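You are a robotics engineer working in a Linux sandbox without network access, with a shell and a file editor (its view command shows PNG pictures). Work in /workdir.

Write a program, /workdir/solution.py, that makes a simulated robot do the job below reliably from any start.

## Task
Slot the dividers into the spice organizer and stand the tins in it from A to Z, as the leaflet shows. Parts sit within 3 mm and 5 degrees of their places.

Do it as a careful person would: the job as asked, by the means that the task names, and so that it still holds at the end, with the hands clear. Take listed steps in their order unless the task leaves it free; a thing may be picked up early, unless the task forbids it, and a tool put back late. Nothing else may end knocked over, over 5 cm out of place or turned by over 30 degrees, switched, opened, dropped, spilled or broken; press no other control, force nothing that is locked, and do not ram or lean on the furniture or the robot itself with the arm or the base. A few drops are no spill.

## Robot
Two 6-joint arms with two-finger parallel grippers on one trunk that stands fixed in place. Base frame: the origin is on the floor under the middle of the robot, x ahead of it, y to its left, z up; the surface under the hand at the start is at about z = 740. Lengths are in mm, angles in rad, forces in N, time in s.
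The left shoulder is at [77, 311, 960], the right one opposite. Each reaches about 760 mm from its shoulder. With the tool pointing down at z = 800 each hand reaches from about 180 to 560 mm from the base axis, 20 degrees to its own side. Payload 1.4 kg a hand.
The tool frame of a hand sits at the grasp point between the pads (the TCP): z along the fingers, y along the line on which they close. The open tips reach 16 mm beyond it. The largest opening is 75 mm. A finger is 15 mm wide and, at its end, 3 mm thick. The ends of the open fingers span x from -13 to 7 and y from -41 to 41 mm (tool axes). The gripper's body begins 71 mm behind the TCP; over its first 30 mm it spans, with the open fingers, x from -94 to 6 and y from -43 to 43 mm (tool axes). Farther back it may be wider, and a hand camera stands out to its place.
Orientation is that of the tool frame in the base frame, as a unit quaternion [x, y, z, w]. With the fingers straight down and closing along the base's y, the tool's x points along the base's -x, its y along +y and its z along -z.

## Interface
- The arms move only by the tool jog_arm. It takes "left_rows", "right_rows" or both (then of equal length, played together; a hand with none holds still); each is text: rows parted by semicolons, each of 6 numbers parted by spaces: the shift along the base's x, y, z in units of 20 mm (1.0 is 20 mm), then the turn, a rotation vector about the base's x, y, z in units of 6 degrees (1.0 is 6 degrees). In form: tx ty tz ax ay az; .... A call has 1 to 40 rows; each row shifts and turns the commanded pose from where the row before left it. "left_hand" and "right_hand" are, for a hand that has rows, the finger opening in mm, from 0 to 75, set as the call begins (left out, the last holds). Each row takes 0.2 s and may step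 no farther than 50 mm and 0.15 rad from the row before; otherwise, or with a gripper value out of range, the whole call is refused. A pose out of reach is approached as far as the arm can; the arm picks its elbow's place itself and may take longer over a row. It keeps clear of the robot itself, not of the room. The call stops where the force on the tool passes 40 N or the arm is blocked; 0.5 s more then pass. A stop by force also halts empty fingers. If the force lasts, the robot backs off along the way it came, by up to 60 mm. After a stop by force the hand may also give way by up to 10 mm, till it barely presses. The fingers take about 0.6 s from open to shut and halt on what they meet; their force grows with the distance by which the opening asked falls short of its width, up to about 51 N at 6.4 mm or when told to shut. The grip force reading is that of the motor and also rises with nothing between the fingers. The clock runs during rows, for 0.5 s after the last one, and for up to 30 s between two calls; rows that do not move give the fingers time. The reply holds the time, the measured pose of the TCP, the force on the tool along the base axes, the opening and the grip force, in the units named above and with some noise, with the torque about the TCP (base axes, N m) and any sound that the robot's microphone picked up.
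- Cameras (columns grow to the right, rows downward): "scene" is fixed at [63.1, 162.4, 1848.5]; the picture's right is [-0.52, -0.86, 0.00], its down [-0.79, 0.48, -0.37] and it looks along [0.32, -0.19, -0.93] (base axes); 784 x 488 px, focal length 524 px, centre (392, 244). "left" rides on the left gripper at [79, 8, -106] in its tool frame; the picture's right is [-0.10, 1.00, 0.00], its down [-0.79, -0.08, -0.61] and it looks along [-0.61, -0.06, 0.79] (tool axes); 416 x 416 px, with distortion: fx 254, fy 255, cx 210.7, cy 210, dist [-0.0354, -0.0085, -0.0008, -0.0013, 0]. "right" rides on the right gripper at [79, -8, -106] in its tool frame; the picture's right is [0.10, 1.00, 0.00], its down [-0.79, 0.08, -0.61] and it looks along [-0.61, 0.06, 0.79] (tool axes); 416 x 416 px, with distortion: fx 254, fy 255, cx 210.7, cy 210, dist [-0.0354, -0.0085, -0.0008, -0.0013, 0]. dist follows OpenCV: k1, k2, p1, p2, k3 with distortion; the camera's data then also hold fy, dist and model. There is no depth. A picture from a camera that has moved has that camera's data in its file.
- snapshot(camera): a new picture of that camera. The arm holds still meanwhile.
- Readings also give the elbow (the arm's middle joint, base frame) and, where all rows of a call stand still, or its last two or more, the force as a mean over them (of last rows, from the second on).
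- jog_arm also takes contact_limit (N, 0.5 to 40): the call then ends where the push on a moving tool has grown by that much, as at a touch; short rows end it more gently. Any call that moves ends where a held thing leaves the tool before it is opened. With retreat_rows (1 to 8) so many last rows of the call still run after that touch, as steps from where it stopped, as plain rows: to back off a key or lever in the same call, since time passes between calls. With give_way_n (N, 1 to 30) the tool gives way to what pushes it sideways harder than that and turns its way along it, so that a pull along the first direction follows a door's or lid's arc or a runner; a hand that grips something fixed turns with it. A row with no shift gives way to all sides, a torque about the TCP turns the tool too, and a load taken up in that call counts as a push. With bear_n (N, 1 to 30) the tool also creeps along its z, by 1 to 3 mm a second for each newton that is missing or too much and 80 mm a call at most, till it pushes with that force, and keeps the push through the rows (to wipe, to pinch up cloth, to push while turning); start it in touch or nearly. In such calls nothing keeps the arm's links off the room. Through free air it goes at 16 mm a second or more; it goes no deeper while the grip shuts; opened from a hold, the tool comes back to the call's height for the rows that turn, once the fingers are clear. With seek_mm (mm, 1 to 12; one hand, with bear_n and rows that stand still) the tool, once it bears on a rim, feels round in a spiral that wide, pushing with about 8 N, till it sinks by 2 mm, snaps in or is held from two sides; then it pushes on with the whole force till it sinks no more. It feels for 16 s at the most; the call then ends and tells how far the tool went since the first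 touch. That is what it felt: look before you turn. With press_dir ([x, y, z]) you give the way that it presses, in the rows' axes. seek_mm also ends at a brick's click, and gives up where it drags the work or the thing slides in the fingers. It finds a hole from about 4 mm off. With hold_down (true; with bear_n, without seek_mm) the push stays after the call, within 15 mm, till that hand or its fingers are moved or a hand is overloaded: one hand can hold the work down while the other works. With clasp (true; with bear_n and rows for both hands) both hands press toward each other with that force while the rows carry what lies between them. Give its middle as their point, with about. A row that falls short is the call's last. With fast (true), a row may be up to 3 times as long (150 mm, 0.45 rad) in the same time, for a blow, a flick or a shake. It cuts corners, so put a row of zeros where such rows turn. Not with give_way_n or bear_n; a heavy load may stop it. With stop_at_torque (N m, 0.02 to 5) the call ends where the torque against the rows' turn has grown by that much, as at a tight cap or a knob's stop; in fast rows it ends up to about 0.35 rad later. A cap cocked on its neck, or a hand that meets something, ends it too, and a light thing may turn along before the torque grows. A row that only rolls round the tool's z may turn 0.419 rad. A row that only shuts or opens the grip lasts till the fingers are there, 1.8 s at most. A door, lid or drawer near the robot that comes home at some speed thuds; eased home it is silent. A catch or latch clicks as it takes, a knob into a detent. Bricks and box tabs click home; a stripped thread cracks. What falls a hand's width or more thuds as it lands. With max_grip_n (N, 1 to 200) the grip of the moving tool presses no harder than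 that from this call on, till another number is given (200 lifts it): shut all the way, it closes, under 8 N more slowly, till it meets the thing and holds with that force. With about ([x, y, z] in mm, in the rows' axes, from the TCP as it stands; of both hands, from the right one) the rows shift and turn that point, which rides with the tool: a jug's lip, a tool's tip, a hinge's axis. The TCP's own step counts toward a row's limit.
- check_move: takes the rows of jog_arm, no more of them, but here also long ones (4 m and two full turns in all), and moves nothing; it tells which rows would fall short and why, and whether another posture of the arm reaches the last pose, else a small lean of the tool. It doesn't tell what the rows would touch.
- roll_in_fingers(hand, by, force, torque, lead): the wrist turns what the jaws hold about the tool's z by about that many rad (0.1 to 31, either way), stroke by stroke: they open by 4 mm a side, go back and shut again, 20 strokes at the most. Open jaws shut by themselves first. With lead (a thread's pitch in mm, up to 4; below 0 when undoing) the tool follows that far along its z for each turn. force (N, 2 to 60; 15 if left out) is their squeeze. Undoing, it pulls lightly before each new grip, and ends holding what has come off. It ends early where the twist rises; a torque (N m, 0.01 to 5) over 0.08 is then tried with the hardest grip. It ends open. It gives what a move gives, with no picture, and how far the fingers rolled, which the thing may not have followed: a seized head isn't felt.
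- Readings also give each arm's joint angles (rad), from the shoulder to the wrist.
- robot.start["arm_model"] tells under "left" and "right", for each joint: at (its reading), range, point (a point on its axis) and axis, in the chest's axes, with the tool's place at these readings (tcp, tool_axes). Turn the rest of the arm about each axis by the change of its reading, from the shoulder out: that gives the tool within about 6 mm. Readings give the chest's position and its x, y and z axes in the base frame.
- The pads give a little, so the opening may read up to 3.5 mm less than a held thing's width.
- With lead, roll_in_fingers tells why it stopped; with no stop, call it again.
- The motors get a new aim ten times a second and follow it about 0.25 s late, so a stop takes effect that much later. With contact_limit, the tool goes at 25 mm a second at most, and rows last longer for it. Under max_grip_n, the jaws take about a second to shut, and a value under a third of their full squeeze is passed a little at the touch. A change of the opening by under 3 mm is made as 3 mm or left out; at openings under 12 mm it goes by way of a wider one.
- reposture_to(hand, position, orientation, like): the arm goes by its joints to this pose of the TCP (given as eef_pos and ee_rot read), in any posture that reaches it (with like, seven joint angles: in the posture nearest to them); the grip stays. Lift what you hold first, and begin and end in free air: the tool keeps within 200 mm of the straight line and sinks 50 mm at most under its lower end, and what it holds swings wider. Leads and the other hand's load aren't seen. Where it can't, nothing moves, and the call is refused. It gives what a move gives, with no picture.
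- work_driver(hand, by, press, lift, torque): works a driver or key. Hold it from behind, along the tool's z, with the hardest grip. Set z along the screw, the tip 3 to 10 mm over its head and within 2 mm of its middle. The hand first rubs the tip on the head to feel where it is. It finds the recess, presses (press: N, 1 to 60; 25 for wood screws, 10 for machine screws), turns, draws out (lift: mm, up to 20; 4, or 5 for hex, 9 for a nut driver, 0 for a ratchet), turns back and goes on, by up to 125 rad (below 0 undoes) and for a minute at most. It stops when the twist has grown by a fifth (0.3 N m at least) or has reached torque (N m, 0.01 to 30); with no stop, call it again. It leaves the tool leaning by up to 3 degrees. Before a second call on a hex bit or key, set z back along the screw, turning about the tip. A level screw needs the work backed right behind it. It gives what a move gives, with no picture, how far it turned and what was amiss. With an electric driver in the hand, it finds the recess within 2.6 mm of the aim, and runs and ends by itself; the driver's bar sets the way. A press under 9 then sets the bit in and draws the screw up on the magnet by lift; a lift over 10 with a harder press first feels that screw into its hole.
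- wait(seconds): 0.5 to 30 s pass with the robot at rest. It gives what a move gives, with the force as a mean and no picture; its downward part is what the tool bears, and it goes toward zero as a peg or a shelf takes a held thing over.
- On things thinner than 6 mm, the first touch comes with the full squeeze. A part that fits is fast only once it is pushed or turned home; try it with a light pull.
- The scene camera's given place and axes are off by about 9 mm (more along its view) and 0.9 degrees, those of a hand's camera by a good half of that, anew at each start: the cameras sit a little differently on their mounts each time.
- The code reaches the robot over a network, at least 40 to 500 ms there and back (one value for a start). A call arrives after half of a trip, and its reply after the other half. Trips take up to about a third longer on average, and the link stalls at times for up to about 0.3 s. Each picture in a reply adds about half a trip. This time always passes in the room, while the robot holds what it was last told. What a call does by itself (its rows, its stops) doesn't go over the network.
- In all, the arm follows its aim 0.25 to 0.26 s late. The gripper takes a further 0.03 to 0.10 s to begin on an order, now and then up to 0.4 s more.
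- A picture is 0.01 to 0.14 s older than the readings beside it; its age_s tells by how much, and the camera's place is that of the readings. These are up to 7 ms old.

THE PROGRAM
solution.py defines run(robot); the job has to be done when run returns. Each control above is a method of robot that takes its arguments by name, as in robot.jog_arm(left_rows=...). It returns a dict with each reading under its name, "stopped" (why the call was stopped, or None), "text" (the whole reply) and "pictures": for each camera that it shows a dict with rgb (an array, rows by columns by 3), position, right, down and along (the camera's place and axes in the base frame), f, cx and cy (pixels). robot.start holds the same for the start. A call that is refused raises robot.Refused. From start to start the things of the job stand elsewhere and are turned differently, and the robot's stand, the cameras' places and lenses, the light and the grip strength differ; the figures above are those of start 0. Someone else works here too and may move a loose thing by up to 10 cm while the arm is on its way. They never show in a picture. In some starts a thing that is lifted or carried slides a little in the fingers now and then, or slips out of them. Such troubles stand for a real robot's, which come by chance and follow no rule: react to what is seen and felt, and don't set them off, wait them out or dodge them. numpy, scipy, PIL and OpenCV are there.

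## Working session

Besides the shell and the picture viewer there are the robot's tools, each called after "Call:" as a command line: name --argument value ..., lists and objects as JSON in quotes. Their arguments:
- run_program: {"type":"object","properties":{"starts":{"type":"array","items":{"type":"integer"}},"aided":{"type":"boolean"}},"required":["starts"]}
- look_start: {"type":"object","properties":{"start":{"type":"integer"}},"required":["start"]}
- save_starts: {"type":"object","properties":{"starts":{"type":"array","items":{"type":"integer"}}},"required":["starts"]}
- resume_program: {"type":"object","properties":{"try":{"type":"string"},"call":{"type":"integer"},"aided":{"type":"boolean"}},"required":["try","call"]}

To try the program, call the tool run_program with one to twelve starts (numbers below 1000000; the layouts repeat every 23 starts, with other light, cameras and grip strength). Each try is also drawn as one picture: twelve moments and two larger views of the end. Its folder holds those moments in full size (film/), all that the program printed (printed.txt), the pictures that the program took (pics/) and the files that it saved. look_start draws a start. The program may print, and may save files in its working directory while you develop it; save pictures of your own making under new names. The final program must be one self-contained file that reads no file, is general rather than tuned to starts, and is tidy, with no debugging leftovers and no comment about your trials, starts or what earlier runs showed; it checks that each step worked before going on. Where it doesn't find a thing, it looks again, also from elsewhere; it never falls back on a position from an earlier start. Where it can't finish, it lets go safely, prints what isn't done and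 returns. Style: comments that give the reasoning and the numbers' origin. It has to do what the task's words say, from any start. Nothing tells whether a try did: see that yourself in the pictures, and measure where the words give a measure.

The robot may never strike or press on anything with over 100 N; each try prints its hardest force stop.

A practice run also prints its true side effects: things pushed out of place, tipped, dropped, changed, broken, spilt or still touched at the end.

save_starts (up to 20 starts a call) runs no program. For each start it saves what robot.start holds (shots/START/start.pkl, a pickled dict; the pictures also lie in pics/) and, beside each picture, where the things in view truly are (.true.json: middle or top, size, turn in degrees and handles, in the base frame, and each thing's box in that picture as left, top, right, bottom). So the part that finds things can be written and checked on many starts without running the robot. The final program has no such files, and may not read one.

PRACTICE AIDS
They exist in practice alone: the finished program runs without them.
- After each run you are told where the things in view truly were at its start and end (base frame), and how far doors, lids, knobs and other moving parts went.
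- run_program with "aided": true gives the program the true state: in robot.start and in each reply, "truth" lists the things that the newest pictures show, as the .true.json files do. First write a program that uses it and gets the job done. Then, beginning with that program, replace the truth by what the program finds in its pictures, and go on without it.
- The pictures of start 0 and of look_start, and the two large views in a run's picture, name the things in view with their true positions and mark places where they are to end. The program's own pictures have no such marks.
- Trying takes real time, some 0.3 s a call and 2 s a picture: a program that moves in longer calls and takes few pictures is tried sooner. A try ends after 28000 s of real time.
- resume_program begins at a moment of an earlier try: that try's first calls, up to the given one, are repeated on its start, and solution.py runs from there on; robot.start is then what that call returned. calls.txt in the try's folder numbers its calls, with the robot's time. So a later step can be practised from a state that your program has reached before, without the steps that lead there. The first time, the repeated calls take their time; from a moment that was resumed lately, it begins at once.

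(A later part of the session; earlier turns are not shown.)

View /workdir/v/s.png

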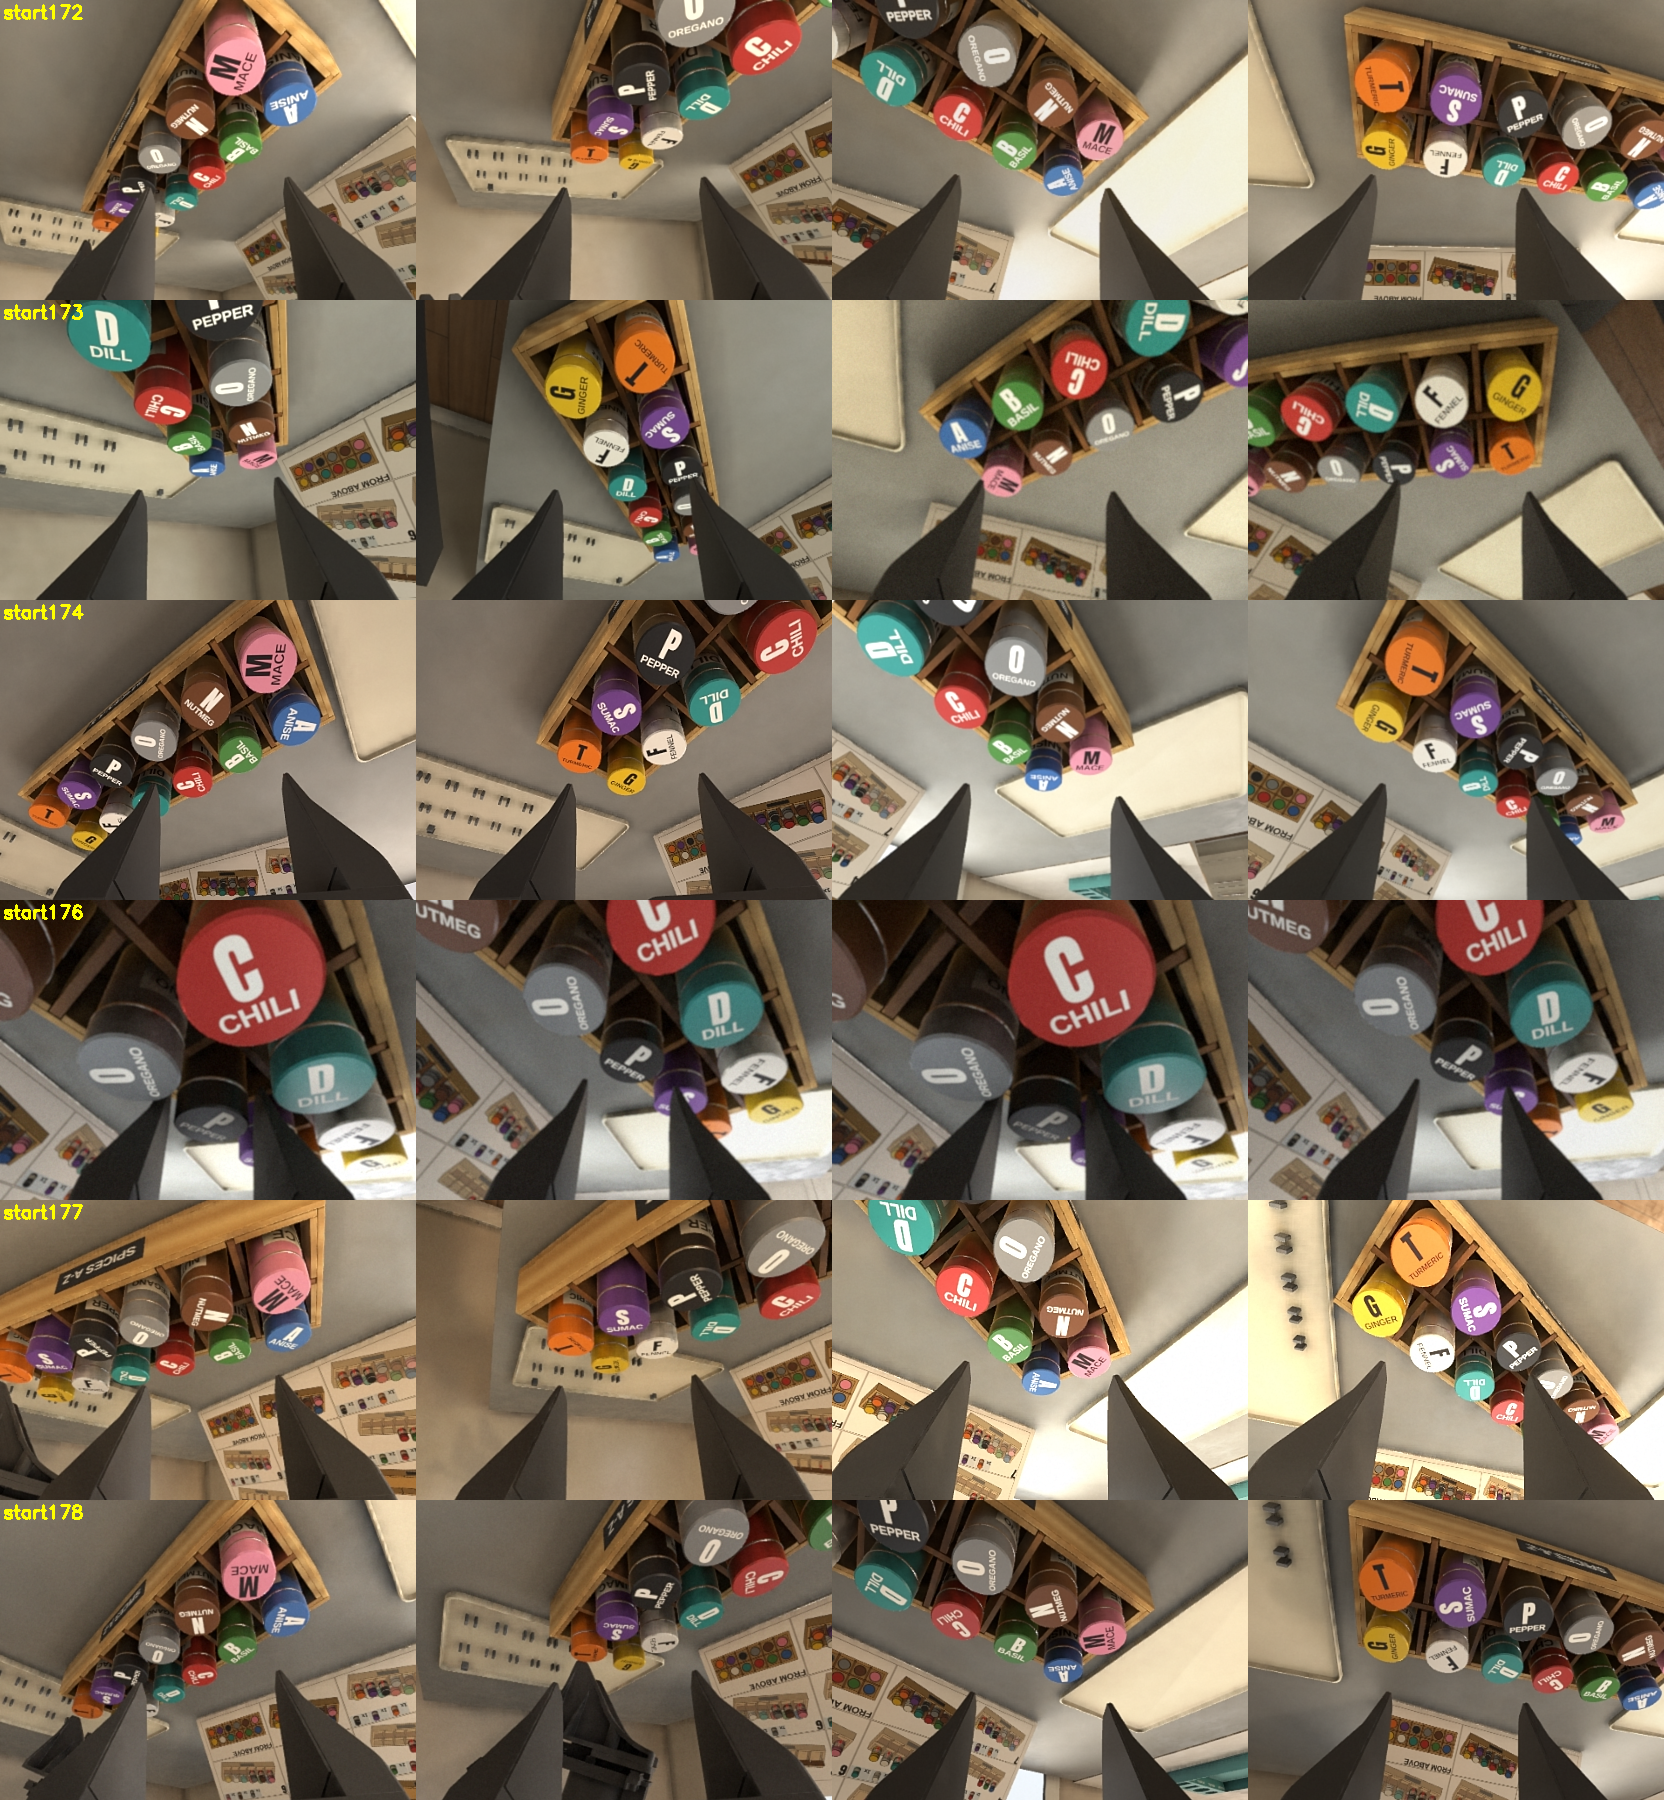

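View /workdir/runs/056_start176/film.png

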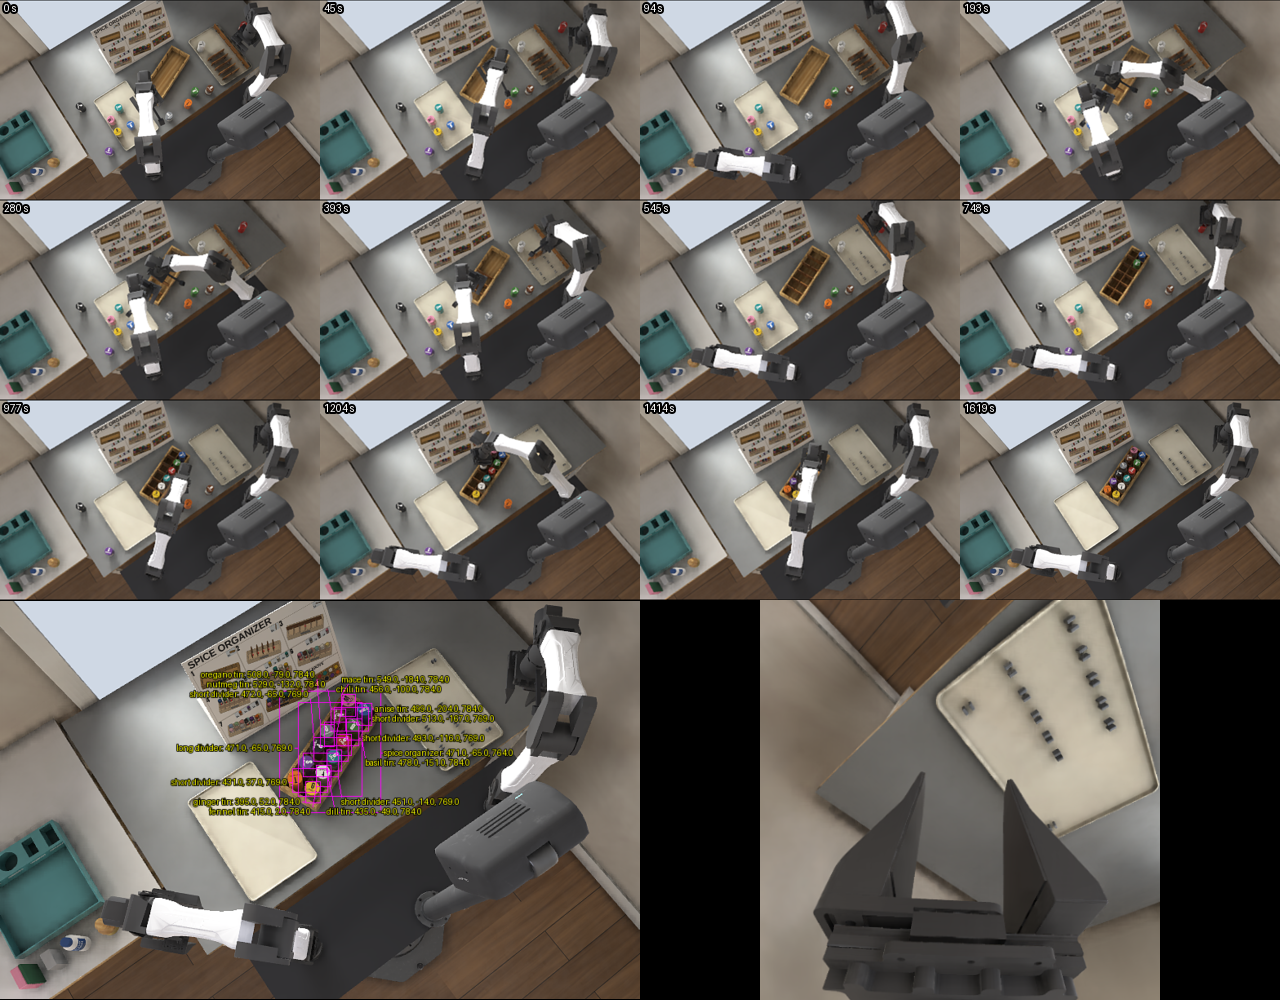

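Call:
run_program --starts '[179,180,181,182,183]'

```text
start 179: the program ran to its end; ended at 1730 s after 797 calls; force stops 0; side effects: none; picture: runs/057_start179/film.png
truly, at the start (base frame, mm): spice organizer middle [466.0, -204.0, 764.0], turned 57.0 degrees; short divider middle [370.0, -490.0, 764.0], turned -90.0 degrees; short divider middle [406.0, -490.0, 764.0], turned -90.0 degrees; short divider middle [442.0, -490.0, 764.0], turned -90.0 degrees; short divider middle [478.0, -490.0, 764.0], turned -90.0 degrees; short divider middle [514.0, -490.0, 764.0], turned -90.0 degrees; long divider middle [512.0, -598.0, 764.0], turned 0.0 degrees; anise tin middle [580.0, 143.0, 779.0], turned -71.0 degrees; basil tin middle [530.0, 338.0, 775.0], turned 119.0 degrees; chili tin middle [488.0, -723.0, 775.0], turned -158.0 degrees; dill tin middle [487.0, 145.0, 779.0], turned -154.0 degrees; fennel tin middle [736.0, -450.0, 775.0], turned -118.0 degrees; ginger tin middle [454.0, 349.0, 775.0], turned -82.0 degrees; mace tin middle [439.0, 63.0, 779.0], turned 33.0 degrees; nutmeg tin middle [664.0, -175.0, 775.0], turned -29.0 degrees; oregano tin middle [362.0, 143.0, 779.0], turned 55.0 degrees
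truly, at the end (base frame, mm): spice organizer middle [466.0, -203.0, 764.0], turned 57.0 degrees; short divider middle [526.0, -110.0, 769.0], turned -33.0 degrees; short divider middle [496.0, -157.0, 769.0], turned -33.0 degrees; short divider middle [466.0, -203.0, 769.0], turned -32.0 degrees; short divider middle [437.0, -249.0, 769.0], turned -33.0 degrees; short divider middle [407.0, -296.0, 769.0], turned -33.0 degrees; long divider middle [466.0, -203.0, 769.0], turned 58.0 degrees; anise tin middle [369.0, -305.0, 784.0], turned -126.0 degrees; basil tin middle [399.0, -258.0, 784.0], turned -20.0 degrees; chili tin middle [429.0, -212.0, 784.0], turned -85.0 degrees; dill tin middle [458.0, -164.0, 784.0], turned 152.0 degrees; fennel tin middle [489.0, -118.0, 784.0], turned -135.0 degrees; ginger tin middle [518.0, -73.0, 784.0], turned -167.0 degrees; mace tin middle [416.0, -334.0, 784.0], turned -7.0 degrees; nutmeg tin middle [445.0, -287.0, 784.0], turned -107.0 degrees; oregano tin middle [475.0, -242.0, 784.0], turned -45.0 degrees
the basil tin is not where it was
the sumac tin is not where it was
the sumac tin is harder to reach than it seemed
the organizer is not where it was
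All dividers and tins are in. The fennel tin is farthest from its place, by 1.6 mm.

start 180: the program ran to its end; ended at 1507 s after 643 calls; force stops 0; side effects: spices on the floor; spices short0 on the floor; spices short1 on the floor; spices short2 on the floor; spices short3 on the floor; spices short4 on the floor; picture: runs/057_start180/film.png
truly, at the start (base frame, mm): spice organizer middle [489.0, -52.0, 764.0], turned 88.0 degrees; short divider middle [370.0, -340.0, 764.0], turned -90.0 degrees; short divider middle [406.0, -340.0, 764.0], turned -90.0 degrees; short divider middle [442.0, -340.0, 764.0], turned -90.0 degrees; short divider middle [478.0, -340.0, 764.0], turned -90.0 degrees; short divider middle [514.0, -340.0, 764.0], turned -90.0 degrees; long divider middle [512.0, -448.0, 764.0], turned 0.0 degrees; anise tin middle [509.0, 225.0, 779.0], turned -151.0 degrees; basil tin middle [347.0, 35.0, 775.0], turned 135.0 degrees; chili tin middle [638.0, -163.0, 775.0], turned 54.0 degrees; dill tin middle [558.0, 331.0, 779.0], turned -94.0 degrees; fennel tin middle [610.0, -391.0, 779.0], turned 61.0 degrees; ginger tin middle [391.0, 328.0, 779.0], turned -50.0 degrees; mace tin middle [650.0, 107.0, 775.0], turned -1.0 degrees; nutmeg tin middle [686.0, -562.0, 775.0], turned -141.0 degrees; oregano tin middle [619.0, 225.0, 779.0], turned -134.0 degrees
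truly, at the end (base frame, mm): spice organizer middle [146.0, -410.0, 24.0], turned -100.0 degrees; short divider middle [127.0, -519.0, 29.0], turned 170.0 degrees; short divider middle [137.0, -464.0, 29.0], turned 170.0 degrees; short divider middle [146.0, -410.0, 29.0], turned 170.0 degrees; short divider middle [155.0, -356.0, 29.0], turned 171.0 degrees; long divider middle [491.0, 444.0, 760.0], turned 180.0 degrees; anise tin middle [509.0, 225.0, 779.0], turned -151.0 degrees; basil tin middle [347.0, 35.0, 775.0], turned 135.0 degrees; chili tin middle [638.0, -163.0, 775.0], turned 54.0 degrees; dill tin middle [558.0, 331.0, 779.0], turned -94.0 degrees; fennel tin middle [610.0, -391.0, 779.0], turned 62.0 degrees; ginger tin middle [391.0, 328.0, 779.0], turned -50.0 degrees; mace tin middle [650.0, 107.0, 775.0], turned -1.0 degrees; nutmeg tin middle [686.0, -562.0, 775.0], turned -141.0 degrees; oregano tin middle [619.0, 225.0, 779.0], turned -134.0 degrees; pepper tin middle [630.0, 308.0, 779.0], turned 44.0 degrees
the long divider does not go in
the long divider has shifted in the fingers
the organizer is not where it was
the organizer is nowhere to be seen
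neither arm can bring the long divider to its place
the long divider is not in
neither arm can bring the long divider to its place
the long divider is not in
neither arm can bring the long divider to its place
the long divider is not in
neither arm can bring the long divider to its place
the long divider is not in
neither arm can bring the long divider to its place
the long divider is not in
neither arm can bring the long divider to its place
the long divider is not in
neither arm can bring the long divider to its place
the long divider is not in
Not done: long divider, anise tin, basil tin, chili tin, dill tin, fennel tin, ginger tin, mace tin, nutmeg tin, oregano tin, pepper tin, sumac tin, turmeric tin

start 181: the program ran to its end; ended at 1211 s after 612 calls; force stops 0; side effects: none; picture: runs/057_start181/film.png
truly, at the start (base frame, mm): spice organizer middle [412.0, -190.0, 764.0], turned -90.0 degrees; short divider middle [270.0, -490.0, 764.0], turned -90.0 degrees; short divider middle [306.0, -490.0, 764.0], turned -90.0 degrees; short divider middle [342.0, -490.0, 764.0], turned -90.0 degrees; short divider middle [378.0, -490.0, 764.0], turned -90.0 degrees; short divider middle [414.0, -490.0, 764.0], turned -90.0 degrees; long divider middle [412.0, -598.0, 764.0], turned 0.0 degrees; anise tin middle [270.0, -17.0, 775.0], turned -1.0 degrees; basil tin middle [538.0, 88.0, 779.0], turned -11.0 degrees; chili tin middle [493.0, -465.0, 779.0], turned -41.0 degrees; dill tin middle [412.0, 140.0, 779.0], turned -67.0 degrees; fennel tin middle [277.0, -347.0, 775.0], turned 90.0 degrees; ginger tin middle [264.0, 157.0, 779.0], turned 94.0 degrees; mace tin middle [516.0, 310.0, 775.0], turned -92.0 degrees; nutmeg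 tin middle [370.0, -681.0, 775.0], turned -149.0 degrees; oregano tin middle [548.0, 218.0, 779.0], turned 63.0 degrees
truly, at the end (base frame, mm): spice organizer middle [412.0, -190.0, 764.0], turned -90.0 degrees; short divider middle [412.0, -80.0, 769.0], turned 0.0 degrees; short divider middle [412.0, -135.0, 769.0], turned 0.0 degrees; short divider middle [412.0, -190.0, 769.0], turned 0.0 degrees; short divider middle [412.0, -245.0, 769.0], turned 0.0 degrees; short divider middle [412.0, -300.0, 769.0], turned 0.0 degrees; long divider middle [412.0, -190.0, 769.0], turned 90.0 degrees; anise tin middle [440.0, -53.0, 784.0], turned -16.0 degrees; basil tin middle [441.0, -108.0, 784.0], turned 4.0 degrees; chili tin middle [440.0, -164.0, 784.0], turned 34.0 degrees; dill tin middle [439.0, -218.0, 784.0], turned -75.0 degrees; fennel tin middle [439.0, -272.0, 784.0], turned 37.0 degrees; ginger tin middle [438.0, -328.0, 784.0], turned -34.0 degrees; mace tin middle [385.0, -54.0, 784.0], turned -137.0 degrees; nutmeg tin middle [384.0, -107.0, 784.0], turned -52.0 degrees; oregano tin middle [385.0, -163.0, 784.0], turned 17.0 degrees
All dividers and tins are in. The ginger tin is farthest from its place, by 1.8 mm.

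start 182: the program ran to its end; ended at 1294 s after 594 calls; force stops 0; side effects: none; picture: runs/057_start182/film.png
truly, at the start (base frame, mm): spice organizer middle [500.0, -47.0, 764.0], turned -90.0 degrees; short divider middle [364.0, -334.0, 764.0], turned -90.0 degrees; short divider middle [400.0, -334.0, 764.0], turned -90.0 degrees; short divider middle [436.0, -334.0, 764.0], turned -90.0 degrees; short divider middle [472.0, -334.0, 764.0], turned -90.0 degrees; short divider middle [508.0, -333.0, 764.0], turned -90.0 degrees; long divider middle [506.0, -441.0, 764.0], turned 0.0 degrees; anise tin middle [618.0, 281.0, 779.0], turned 10.0 degrees; basil tin middle [660.0, 68.0, 775.0], turned 86.0 degrees; chili tin middle [633.0, -380.0, 779.0], turned -168.0 degrees; dill tin middle [476.0, 285.0, 779.0], turned 11.0 degrees; fennel tin middle [698.0, -167.0, 775.0], turned 7.0 degrees; ginger tin middle [357.0, 15.0, 775.0], turned -134.0 degrees; mace tin middle [372.0, 354.0, 779.0], turned 92.0 degrees; nutmeg tin middle [363.0, -103.0, 775.0], turned -52.0 degrees; oregano tin middle [334.0, 420.0, 775.0], turned 78.0 degrees
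truly, at the end (base frame, mm): spice organizer middle [499.0, -47.0, 764.0], turned -90.0 degrees; short divider middle [498.0, 63.0, 769.0], turned 0.0 degrees; short divider middle [499.0, 8.0, 769.0], turned 0.0 degrees; short divider middle [499.0, -47.0, 769.0], turned 0.0 degrees; short divider middle [500.0, -102.0, 769.0], turned 0.0 degrees; short divider middle [500.0, -157.0, 769.0], turned 0.0 degrees; long divider middle [499.0, -47.0, 769.0], turned 91.0 degrees; anise tin middle [525.0, 90.0, 784.0], turned -34.0 degrees; basil tin middle [526.0, 35.0, 784.0], turned 146.0 degrees; chili tin middle [525.0, -20.0, 784.0], turned -115.0 degrees; dill tin middle [527.0, -74.0, 784.0], turned -49.0 degrees; fennel tin middle [526.0, -129.0, 784.0], turned 15.0 degrees; ginger tin middle [528.0, -185.0, 784.0], turned -131.0 degrees; mace tin middle [471.0, 90.0, 784.0], turned 63.0 degrees; nutmeg tin middle [472.0, 36.0, 784.0], turned -44.0 degrees; oregano tin middle [471.0, -21.0, 784.0], turned 3.0 degrees
the short divider has shifted in the fingers
the short divider does not go in
All dividers and tins are in. The oregano tin is farthest from its place, by 1.4 mm.

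start 183: the program ran to its end; ended at 1364 s after 572 calls; force stops 0; side effects: none; picture: runs/057_start183/film.png
truly, at the start (base frame, mm): spice organizer middle [477.0, -129.0, 764.0], turned -91.0 degrees; short divider middle [310.0, -446.0, 764.0], turned -87.0 degrees; short divider middle [346.0, -443.0, 764.0], turned -87.0 degrees; short divider middle [382.0, -441.0, 764.0], turned -87.0 degrees; short divider middle [418.0, -439.0, 764.0], turned -87.0 degrees; short divider middle [454.0, -437.0, 764.0], turned -87.0 degrees; long divider middle [458.0, -545.0, 764.0], turned 3.0 degrees; anise tin middle [606.0, 4.0, 775.0], turned 44.0 degrees; basil tin middle [324.0, -48.0, 775.0], turned -80.0 degrees; chili tin middle [528.0, -682.0, 775.0], turned 12.0 degrees; dill tin middle [495.0, 177.0, 779.0], turned -154.0 degrees; fennel tin middle [507.0, -384.0, 779.0], turned 121.0 degrees; ginger tin middle [388.0, 256.0, 779.0], turned -51.0 degrees; mace tin middle [313.0, -173.0, 775.0], turned -132.0 degrees; nutmeg tin middle [620.0, -288.0, 775.0], turned -44.0 degrees; oregano tin middle [409.0, 368.0, 775.0], turned -69.0 degrees
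truly, at the end (base frame, mm): spice organizer middle [477.0, -129.0, 764.0], turned -91.0 degrees; short divider middle [479.0, -19.0, 769.0], turned -1.0 degrees; short divider middle [478.0, -74.0, 769.0], turned -1.0 degrees; short divider middle [477.0, -129.0, 769.0], turned -1.0 degrees; short divider middle [476.0, -184.0, 769.0], turned -1.0 degrees; short divider middle [475.0, -239.0, 769.0], turned -1.0 degrees; long divider middle [477.0, -129.0, 769.0], turned 89.0 degrees; anise tin middle [506.0, 7.0, 784.0], turned 29.0 degrees; basil tin middle [506.0, -48.0, 784.0], turned -80.0 degrees; chili tin middle [504.0, -103.0, 784.0], turned 94.0 degrees; dill tin middle [504.0, -157.0, 784.0], turned -155.0 degrees; fennel tin middle [504.0, -210.0, 784.0], turned 173.0 degrees; ginger tin middle [502.0, -267.0, 784.0], turned -44.0 degrees; mace tin middle [452.0, 10.0, 784.0], turned -132.0 degrees; nutmeg tin middle [451.0, -46.0, 784.0], turned -14.0 degrees; oregano tin middle [449.0, -101.0, 784.0], turned -138.0 degrees
the pepper tin is not where it was
All dividers and tins are in. The anise tin is farthest from its place, by 1.5 mm.
```

View /workdir/runs/057_start180/film.png

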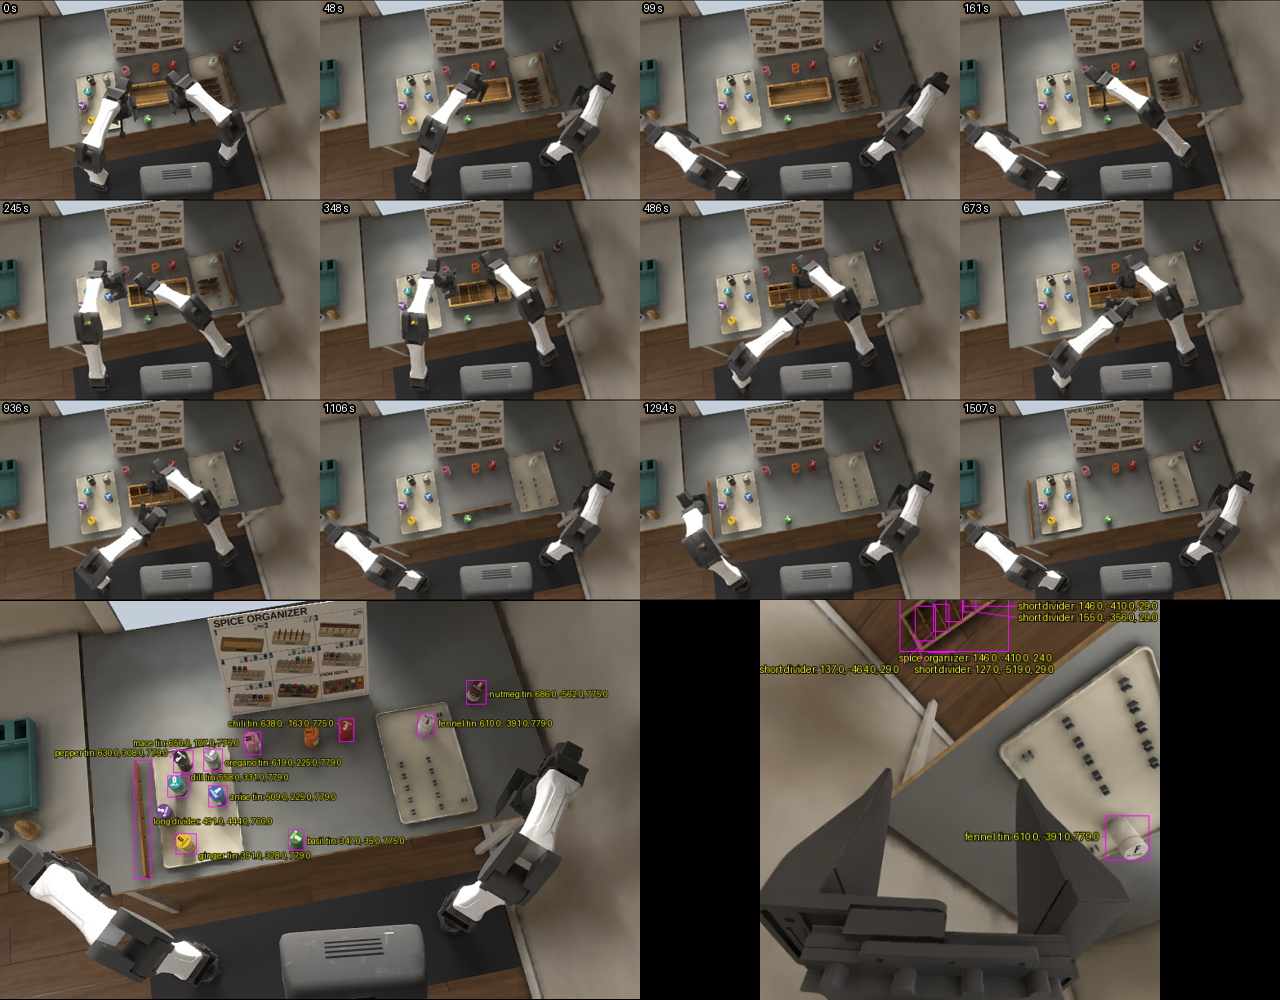

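```bash
cd /workdir; ls m; wc -l m/*; cat mk.sh mkfinal.py; wc -l runs/057_start180/calls.txt; ls runs/057_start180/pics | grep png | wc -l; head -c 1500 runs/057_start180/calls.txt
```

```text
a_head.py
b_geom.py
c_vision.py
d_calib.py
e_find.py
e_misc.py
e_tins.py
e_toppled.py
f_plan.py
g_motion.py
h_survey.py
i_take.py
j_divider.py
k_main.py
z_dev.py
    40 m/a_head.py
   153 m/b_geom.py
   402 m/c_vision.py
   140 m/d_calib.py
   151 m/e_find.py
    61 m/e_misc.py
   156 m/e_tins.py
   180 m/e_toppled.py
   175 m/f_plan.py
   210 m/g_motion.py
   190 m/h_survey.py
   264 m/i_take.py
   218 m/j_divider.py
   354 m/k_main.py
    63 m/z_dev.py
  2757 total
#!/bin/bash
# mk.sh extra.py : development build
cd /workdir; cat m/[a-y]_*.py m/z_dev.py "$@" > solution.py
import ast, glob, re, sys
src = "".join(open(f).read() for f in sorted(glob.glob('/workdir/m/[a-y]_*.py')))
tree = ast.parse(src); drop = set()
def dbg(n): return isinstance(n, ast.Expr) and isinstance(n.value, ast.Call) and getattr(n.value.func, 'id', '') in ('say', 'checkpoint')
for n in ast.walk(tree):
    if dbg(n) or (isinstance(n, ast.If) and not n.orelse and all(dbg(b) for b in n.body) and n.lineno == n.body[0].lineno):
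        drop |= set(range(n.lineno, n.end_lineno + 1))
out = "".join(l for k, l in enumerate(src.splitlines(True), 1) if k not in drop)
tree = ast.parse(out)
assert not re.search(r"\bsay\(|checkpoint|\btw\(|getattr", out)
# unused / undefined names
import builtins, symtable
names = [n.id for n in ast.walk(tree) if isinstance(n, ast.Name) and isinstance(n.ctx, ast.Load)] + [n.attr for n in ast.walk(tree) if isinstance(n, ast.Attribute) and isinstance(n.ctx, ast.Load)]
top = symtable.symtable(out, 'x', 'exec'); defined = {s.get_name() for s in top.get_symbols() if s.is_assigned() or s.is_imported() or s.is_namespace()}
print('unused top', sorted(d for d in defined if d not in names and d != 'run'))
def walk(t):
    for s in t.get_symbols():
        if s.is_global() and s.get_name() not in defined and not hasattr(builtins, s.get_name()): print('UNDEFINED', t.get_name(), s.get_name())
    for c in t.get_children(): walk(c)
walk(top)
for f in ast.walk(tree):
    if isinstance(f, ast.FunctionDef):
        loads = {n.id for n in ast.walk(f) if isinstance(n, ast.Name) and isinstance(n.ctx, ast.Load)}
        stores = {n.id for n in ast.walk(f) if isinstance(n, ast.Name) and isinstance(n.ctx, ast.Store)} | {a.arg for a in f.args.args}
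        un = stores - loads - {'_', 'self'}
        if un: print('unused in', f.name, un)
        if f.name not in names and not f.name.startswith('__') and f.name != 'run': print('unused function', f.name)
print('long', [(k, len(l)) for k, l in enumerate(out.splitlines(), 1) if len(l) > 125], 'lines', out.count('\n'))
open(sys.argv[1] if len(sys.argv) > 1 else '/workdir/solution.py', 'w').write(out)
643 runs/057_start180/calls.txt
186
1 4.9 s jog_arm
2 9.1 s jog_arm
3 9.3 s snapshot
4 13.7 s jog_arm
5 13.9 s snapshot
6 16.9 s jog_arm
7 17.0 s snapshot
8 19.6 s jog_arm
9 19.8 s snapshot
10 23.2 s jog_arm
11 23.4 s snapshot
12 26.8 s jog_arm
13 27.0 s snapshot
14 29.6 s jog_arm
15 29.8 s snapshot
16 32.9 s jog_arm
17 33.1 s snapshot
18 41.9 s jog_arm
19 42.1 s snapshot
20 44.2 s jog_arm
21 44.4 s snapshot
22 48.4 s jog_arm
23 48.6 s snapshot
24 52.5 s jog_arm
25 52.7 s snapshot
26 54.9 s jog_arm
27 55.1 s snapshot
28 73.1 s jog_arm
29 75.6 s jog_arm
30 75.8 s snapshot
31 80.2 s jog_arm
32 80.3 s snapshot
33 83.3 s jog_arm
34 83.5 s snapshot
35 86.0 s jog_arm
36 86.2 s snapshot
37 89.6 s jog_arm
38 89.7 s snapshot
39 93.1 s jog_arm
40 93.3 s snapshot
41 95.8 s jog_arm
42 96.0 s snapshot
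43 99.2 s jog_arm
44 99.3 s snapshot
45 107.5 s jog_arm
46 107.7 s snapshot
47 109.9 s jog_arm
48 110.1 s snapshot
49 114.5 s jog_arm
50 114.6 s snapshot
51 119.0 s jog_arm
52 119.2 s snapshot
53 121.7 s jog_arm
54 121.9 s snapshot
55 141.5 s jog_arm
56 141.6 s snapshot
57 143.7 s jog_arm
58 145.9 s jog_arm
59 146.1 s snapshot
60 148.1 s jog_arm
61 149.8 s jog_arm
62 152.3 s jog_arm
63 161.0 s jog_arm
64 164.5 s jog_arm
65 171.9 s jog_arm
66 172.1 s snapshot
67 172.3 s snapshot
68 174.7 s jog_arm
69 174.8 s snapshot
70 175.1 s snapshot
71 176.9 s jog_arm
72 184.2 s jog_arm
73 184.3 s snapshot
74 184.6 s snapshot
75 188.5 s jog_arm
76 188.7 s snapshot
77 188.9 s snapshot
78 191.2 s jog_arm
79 193.1 s jog_arm
80 195.4 s jog_arm
```

```bash
cd /workdir && cat m/a_head.py m/j_divider.py m/z_dev.py
```

```text
"""Assemble the spice organizer: five short dividers, the long one, then twelve tins from A to Z.

The joint readings are several degrees off, so each arm first calibrates itself on the organizer.
After that every grasp and every placing is aimed from a close picture of the hand's own camera.
Lengths are in mm. Poses are 4 x 4 matrices; "world" is the robot's base frame.
"""
from contextlib import suppress
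from copy import copy
from dataclasses import dataclass, field
from itertools import product

import cv2
import numpy as np
from scipy.ndimage import gaussian_filter1d, maximum_filter
from scipy.optimize import linear_sum_assignment
from scipy.spatial.transform import Rotation

DEG = np.pi / 180

# ---------------------------------------------------------------- the kit, as measured in pictures

TABLE_Z = 740.0                  # from the task; the calibration refines it
TRAY_FLOOR = 4.0                 # things on a tray stand this much higher

# The organizer's frame lies on the table: x along its length, the name plate on the -y wall.
BOX_HALF = np.array([171.8, 61.8])
BOX_RIM, BOX_FLOOR, BOX_FEET = 49.0, 8.8, 1.9
BOX_WALL, GROOVE_DEPTH, GROOVE_HALF = 5.0, 4.3, 2.8
SLOT_DEPTH = BOX_RIM - BOX_FLOOR
CELL = 55.0                      # spacing of the grooves and of the cells
GROOVES = CELL * np.arange(-2, 3)

# A divider's frame lies at the middle of its lower edge, x along it.
SHORT_HALF, LONG_HALF, DIVIDER_HEIGHT, DIVIDER_HALF = 56.5, 166.5, 40.0, 2.5
NOTCH_HALF = 3.2

# A tin's frame lies at the middle of its foot.
TIN_RADIUS, TIN_HEIGHT = 20.0, 70.0

CRUISE_Z = TABLE_Z + BOX_FLOOR + TIN_HEIGHT + 20     # whatever travels stays above this height


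# ---------------------------------------------------------------- slotting the dividers in

HOVER = pose(z=SLOT_DEPTH + 18)          # where a divider waits over its place


@dataclass
class Threading:
    """The stops of a divider on its way into the grooves: those for the first end, and those for the second.

    The grooves leave 0.3 mm of play, less than the arm can aim. But it gives way by 1 to 3 mm for each
    newton, so each end is pressed on the wall and wiped over its groove, at a slant so that one edge
    catches. A stop gives the first end's lower corner (x from the groove's back, y from its middle, z
    from the rim), then the divider's yaw, tilt and roll in degrees. A corner inside the wood means a push.
    """
    half: float
    start: float = -2.8          # where the first end comes down: just on the rim, or inside the wall
    bearing: float = 5.0         # how hard it then bears on the groove's back

    def __post_init__(self):
        self.wide = 1 + (self.half - SHORT_HALF) / 220       # the farther from the wrist, the more an end lags
        self.degree = 2 * self.half * DEG                    # how far one degree moves the second end

    def first(self):
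        x, wide, degree = self.start, self.wide, self.degree
        tilt = 6 * wide - 1                                  # the long divider has to clear the nearest short one
        return np.array([(x, -3 * wide, 3, 4, tilt, 7),      # hover beside the groove,
                         (x, -3 * wide, -2.5, 4, tilt, 7),   # come down
                         (x, 7 * wide, -3, 6, tilt, 7),      # and wipe across;
                         (1, 7 * wide, -4, 6, tilt, 3),      # if it is inside the wall, bear on that
                         (1, -8 * wide, -4, 5.5, tilt, 3),   # and wipe back;
                         (3, -5 * wide, -5, 2.5, tilt, 3),   # turn straight while the edge stays caught;
                         (4, 0, -5.5, 1.5, 5, 3),            # at the groove's back, the second end is over its lips
                         (self.bearing, 0, -6, 4 * wide / degree, 9 / degree, 3)])

    def second(self, lags=(0.0, 0.0)):
        """Bearing on the groove's back lifts both ends by their lags. Landing lifts the first end by 2 mm more."""
        wide, degree = self.wide, self.degree
        near, far = -7 - lags[0], -2 - wide - lags[1]
        return np.array([self.first()[-1],
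                         (self.bearing, 0, near, 4 * wide / degree, (far - near) / degree, 4),
                         (self.bearing, 0, near, -8 * wide / degree, (far - near) / degree, 4),
                         (3, 0, near - 1, -2 / degree, 0, 1),
                         (1, 0, near - 3, 0, 0, 0)])


def threadings(shape):
    """The ways to try, in turn. Landing on the rim would turn the long divider in the fingers, so that comes last."""
    starts = (-7.0, -2.8) if shape is LONG_SHAPE else (-2.8, -7.0)
    return [Threading(shape.half[0], start, bearing) for start in starts for bearing in (5.0, 7.0)]


def over_slot(half, stop):
    """A divider's pose in its slot's frame at one of those stops."""
    (x, y, z), (yaw, tilt, roll) = stop[:3], stop[3:] * DEG
    return pose(half + x, y, SLOT_DEPTH + z) @ turn("z", yaw) @ turn("y", tilt) @ turn("x", -roll) @ pose(-half)


def wipe(arm, slot, stops):
    """Lead the held divider through the stops, its ends moving by 1.5 mm a row at most."""
    half, rows = arm.part.shape.half[0], []
    for a, b in zip(stops, stops[1:]):
        way = max(np.abs(b - a).max(), np.abs(b - a)[3:5].max() * half * DEG)
        rows += list(np.linspace(a, b, int(way / 1.5) + 2)[1:])
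    tools = [slot @ over_slot(half, row) @ inverse(arm.held) for row in rows]
    return not arm.play([arm.joints_for(tool) for tool in between(arm.aim, tools[0], 5) + tools[1:]], rest=0, touching=True)


def slips_of(arm):
    """Poses in the tool frame to which the divider may have slid and turned; neighbours are 9 mm apart at its ends."""
    pad, half = pose(*apply(inverse(arm.held), PAD)), arm.part.shape.half[0]
    turns = np.arange(-6, 7) * 9 / half
    return [arm.held @ pose(z=-slide) @ pad @ turn("y", angle) @ inverse(pad)
            for slide, angle in product((0, 8, 16), turns[np.abs(turns) < 40 * DEG])]


def gauge(arm, doubt, seated=False):
    """Measure how the divider sits in the fingers, and return the organizer's pose.

    The hand's own camera looks along the divider and tells only where it is sideways. The other hand's
    camera looks at its face and tells the rest. Both see the organizer, which ties them together.
    """
    own, side, shape, tool = arm.look(), arm.other.look(), arm.part.shape, arm.tool
    box = locate_box(own, arm.bench)
    arm.bench.move_box(box)
    side.cover_part(shape, tool @ arm.held)
    side.cover_hand(tool, arm.opening)
    seen_tool = locate_box(side, arm.bench) @ inverse(box) @ tool
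    side.develop()
    side.cover_hand(seen_tool, arm.opening, sides=[np.sign(apply(inverse(tool), side.camera[:3, 3])[1])])
    # A slip has to fit clearly better to be believed. A seated divider is too well hidden to look for one.
    guesses = [(arm.held, doubt, 1.15)] + [(held, 3, 1) for held in slips_of(arm) if not seated]
    blocks, options = box_shape(arm.bench).blocks, []
    for held, spread, trust in guesses:
        outside = Partly(shape, blocks, inverse(box) @ tool @ held)
        found, fit = locate(side, seen_tool @ held, outside, sliding(arm, spread))
        options.append((trust * fit.support * filled(side, found, shape) ** 2, fit.share, found))
    _, share, found = max(options, key=lambda option: option[0])
    say('   gauge', getattr(side, 'index', ''), np.argmax([o[0] for o in options]), round(share, 2), round(filled(side, found, shape), 2), tw(inverse(seen_tool @ arm.held) @ found))
    if share < 0.17:             # the divider itself gives 0.25 or more
        raise Trouble(f"it cannot be seen how the {arm.part.name} sits in the fingers")
    own.covered[:] = 0
    before_fingers = Partly(shape, [((-300, -20, -20), (12, 20, 60))], pose(-apply(inverse(arm.held), PAD)[0]))
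    found, _ = locate(own, tool @ inverse(seen_tool) @ found, before_fingers,
                      spread_of((0.1, 0.4, 0.1), (0.3, 0.05, 0.3)), search=False)
    arm.held = inverse(tool) @ found
    return box


def corners_in(arm, slot):
    """Where the lower corners of both ends are: along the slot and across it from their places, and over the rim."""
    ends = np.outer([1, -1], [arm.part.shape.half[0], 0, 0])
    seen = apply(inverse(slot) @ arm.tool @ arm.held, ends) - ends - [0, 0, SLOT_DEPTH]
    say('  ends', seen.ravel().round(1), 'F', slot[:3, :3].T @ arm.force, 'held', tw(inverse(arm.held))[[0, 2]], round(np.arcsin(arm.held[2, 0]) / DEG, 1))
    return seen


def push_home(arm, slot):
    """Slide the threaded divider down to the floor, rocking it a little where it binds."""
    for depth in (18, 30, SLOT_DEPTH + 5):
        for rocking in range(3):
            level = slot @ pose(z=SLOT_DEPTH - depth)
            rocks = [pose(x, y) @ turn("x", y * DEG) for x, y in ((2, 2), (-2, 2), (-2, -2), (2, -2))] * (rocking > 0)
            arm.slide(*[level @ rock @ inverse(arm.held) for rock in (*rocks, pose())], step=3, touching=True)
            height = (inverse(slot) @ arm.tool @ arm.held)[2, 3]
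            say('  depth', depth, rocking, round(height, 1), arm.force)
            if height < max(SLOT_DEPTH - depth + 4, 1.5):
                break
        else:
            return False
    return True


def shifted(arm, grip):
    """Whether the divider has slid or turned so far that the fingers no longer hold it firmly."""
    now = inverse(arm.held)
    return abs((apply(now, PAD) - apply(grip, PAD))[2]) > 7 or now[:3, 2] @ grip[:3, 2] < np.cos(9 * DEG)


def on_rim(slot, side):
    """The pose in which a divider stands on the rim, well beside its grooves."""
    return slot @ pose(y=15 * side, z=SLOT_DEPTH)


def take_anew(arm, slot, grip, opening):
    """Stand the divider on the rim and move the fingers back to their grip. Between them it cannot fall over."""
    rest = on_rim(slot, side=-np.sign(apply(inverse(slot), arm.other.tool[:3, 3])[1]))
    arm.slide(pose(z=15) @ rest @ inverse(arm.held), step=4, rest=0)
    arm.settle(pose(z=4) @ rest @ inverse(arm.held), step=3)
    touch_down(arm, rest, 9)
    arm.slide(arm.tool, step=3, rest=0)
    arm.grip(opening)
    arm.settle(rest @ grip, step=3, tolerance=1.5)
    arm.grip(0)
    arm.held = inverse(squared(inverse(rest) @ arm.tool, arm.part.shape))
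    arm.slide(pose(z=10) @ arm.aim, slot @ HOVER @ inverse(arm.held), step=4)


def thread(arm, home, grip, opening, way):
    """One attempt to get both ends into their grooves and the divider down on the floor."""
    half, first = way.half, way.first()
    slot = gauge(arm, 3) @ home
    if shifted(arm, grip):
        print(f"the {arm.part.name} has shifted in the fingers")
        take_anew(arm, slot, grip, opening)
        slot = gauge(arm, 3) @ home
    arm.slide(slot @ pose(z=4) @ over_slot(half, first[0]) @ inverse(arm.held), step=5)
    slot = gauge(arm, 1) @ home
    say('  hover', corners_in(arm, slot)[0, 2].round(1))
    if shifted(arm, grip):
        return False
    arm.slide(slot @ over_slot(half, first[0]) @ inverse(arm.held), step=2, rest=0, touching=True)
    if not wipe(arm, slot, first):
        return False
    slot = gauge(arm, 2) @ home
    ends = corners_in(arm, slot)
    aimed = apply(over_slot(half, first[-1]), [(half, 0, 0), (-half, 0, 0)])[:, 2] - SLOT_DEPTH
    lags = np.clip(ends[:, 2] - aimed, -1, 6)
    say('  lags', lags)
    if shifted(arm, grip) or ends[0, 0] < -2 or ends[0, 2] > -1.5 or not wipe(arm, slot, way.second(lags)):
        return False
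    slot = gauge(arm, 2) @ home
    if shifted(arm, grip) or corners_in(arm, slot)[:, 2].max() > -3 or not push_home(arm, slot):
        return False
    return corners_in(arm, gauge(arm, 1.5, seated=True) @ home)[:, 2].max() < 4 - SLOT_DEPTH


def post_watcher(arm, slot, margin):
    """Bring the other hand to where its camera looks at the held divider's face."""
    watcher, middle = arm.other, slot[:3, 3] + [0, 0, SLOT_DEPTH + 5]
    outward = np.arctan2(*(middle - shoulder(watcher.hand))[1::-1])
    facing = outward + wrapped(heading_of(slot) + np.pi / 2 - outward, np.pi)
    distance = 270 + 0.3 * arm.part.shape.half[0]
    for extra in (0, 20, 40):
        tool = viewpoint(watcher, middle, distance, facing, 25 * DEG, watcher.obstacles(), margin + extra)
        if tool is not None:
            say('watch', round(yaw_of(tool) / DEG), round(facing / DEG), round(np.arccos(-tool[2, 2]) / DEG), round(np.linalg.norm((tool @ arm.other.mount)[:3, 3] - middle)))
            with suppress(Trouble):
                return watcher.travel(tool, make_way=False, opening=75)
    raise Trouble("the other hand cannot get a view of the divider")


def slot_in(arm, home, grip, opening):
    """Thread the held divider into its grooves and let it go."""
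    bench = arm.bench
    arm.travel(bench.box @ home @ HOVER @ inverse(arm.held))
    for attempt, way in enumerate(threadings(arm.part.shape)):
        if attempt % 2 == 0:
            post_watcher(arm, bench.box @ home, 16 + 5 * attempt)
        if thread(arm, home, grip, opening, way):
            say('RESULT', arm.part.name, attempt, True)
            arm.part.done = True
            return let_go(arm, opening, home)
        say('RESULT', arm.part.name, attempt, False)
        lift = max(12, 6 - corners_in(arm, bench.box @ home)[:, 2].min())
        arm.slide(arm.tool, pose(z=lift) @ arm.tool, bench.box @ home @ HOVER @ inverse(arm.held), step=4)
    raise Trouble(f"the {arm.part.name} does not go in")


# ================================================================ development only
import pickle, time, sys
np.set_printoptions(precision=2, suppress=True, linewidth=170)
LOG = []
Arm.force = property(lambda self: np.array(self.reply[self.hand + '_force']))
def say(*a):
    with open("log.txt", "a") as f: print(*a, file=f)
def tw(T): return to_twist(T) * [1, 1, 1, 57.3, 57.3, 57.3]
def tpose(t): return pose(t['centre'][0], t['centre'][1], t['foot_top_z'][0]) @ turn('z', t['yaw'] * DEG)
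def look(self, tag=""):
    r = self.robot.snapshot(camera=self.hand); f = sys._getframe(1); tag = f.f_code.co_name + "<" + f.f_back.f_code.co_name
    p = Picture(self, r["pictures"][self.hand], self.opening)
    if self.part is not None: p.cover_part(self.part.shape, p.tool @ self.held)
    p.truth = r.get("truth"); p.index = len(LOG); b = self.bench
    LOG.append(dict(hand=self.hand, data=r["pictures"][self.hand], opening=self.opening, truth=r.get("truth"), tag=tag, held=self.held, part=self.part and b.parts.index(self.part), box=b.box, leaflet=b.leaflet,
                    parts=[(q.pose, q.lost, q.home) for q in b.parts], cal=(self.values.copy(), self.base.copy(), self.white.copy(), self.box_guess.copy())))
    return p
Arm.look = look
def save_log(): pickle.dump(LOG, open("log.pkl", "wb")); pickle.dump(CALLS, open("calls.pkl", "wb"))
_play = Arm.play
CALLS = []
def play(self, path, rest=2, opening=None, touching=False, **options):
    want = forward(self.hand, path[-1]) if len(path) and np.isfinite(path).all() else self.command
    try: out = _play(self, path, rest, opening, touching, **options)
    except Trouble as e:
        say('!! at call', self.robot.n, 'z', self.tool[:3, 3], e, '|', self.reply['stopped'], '|', [l for l in self.reply['text'].splitlines() if 'sound' in l or 'thud' in l]); raise
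    if out: say('!! stop', self.robot.n, out[:150])
    CALLS.append((self.hand, want, self.reading, self.force, self.reply[self.hand + "_moment"], touching, rest))
    lag = self.reading[:3, 3] - want[:3, 3]; ang = np.linalg.norm(to_twist(inverse(want) @ self.reading)[3:]) / DEG
    text = " | ".join(l for l in self.reply["text"].splitlines() if not l.startswith(("clock", "left_", "right_", "chest", "truth", "left joints", "right joints")))
    f = sys._getframe(1)
    while f.f_code.co_name in ("slide", "grip", "settle"): f = f.f_back
    with open("moves.txt", "a") as o: print(f"#{self.robot.n} {self.reply['clock']:.0f}", self.hand[0], f.f_code.co_name, len(path), "T" if touching else "", "lag", lag.round(1), round(ang, 1), "F", self.force, "w", self.opening, out or "", text[:300], file=o)
    return out
Arm.play = play
class Counting:
    def __init__(self, robot): self._r, self.n, self.start, self.Refused = robot, 0, robot.start, robot.Refused
    def __getattr__(self, name):
        f = getattr(self._r, name)
        def call(**kw):
            self.n += 1
            return f(**kw)
        return call
def checkpoint(arms, note=""):
    a = arms[0]; bench = a.bench
    st = dict(arms=[{k: getattr(x, k) for k in ("values", "covariance", "base", "white", "box_guess", "command", "held")} | dict(part=bench.parts.index(x.part) if x.part else None) for x in arms],
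              box=bench.box, leaflet=bench.leaflet, bare=bench.bare, parts=[(p.pose, p.lost, p.home) for p in bench.parts], done=[p.done for p in bench.parts])
    pickle.dump(st, open(f"cp{a.robot.n}.pkl", "wb")); say("CHECKPOINT", a.robot.n, note, 'pic', len(LOG), 't', round(max(x.reply['clock'] for x in arms)))
def restore(robot, file):
    st = pickle.load(open(file, "rb")); arms, bench = set_up(robot); bench.box, bench.leaflet, bench.bare = st["box"], st["leaflet"], st["bare"]
    for p, v in zip(bench.parts, st["parts"]): p.pose, p.lost, p.home = v
    for k, p in enumerate(bench.parts): p.done = st["done"][k] if "done" in st else p.home is not None
    for x, d in zip(arms, st["arms"]):
        d = dict(d); k = d.pop("part"); x.__dict__.update(d); x.part = None if k is None else bench.parts[k]
    return arms, bench
_run = run
def run(robot):
    try: main(Counting(robot))
    except Trouble as e: say('TROUBLE FINAL', e)
    finally: save_log()
def main(robot): _run(robot)
```

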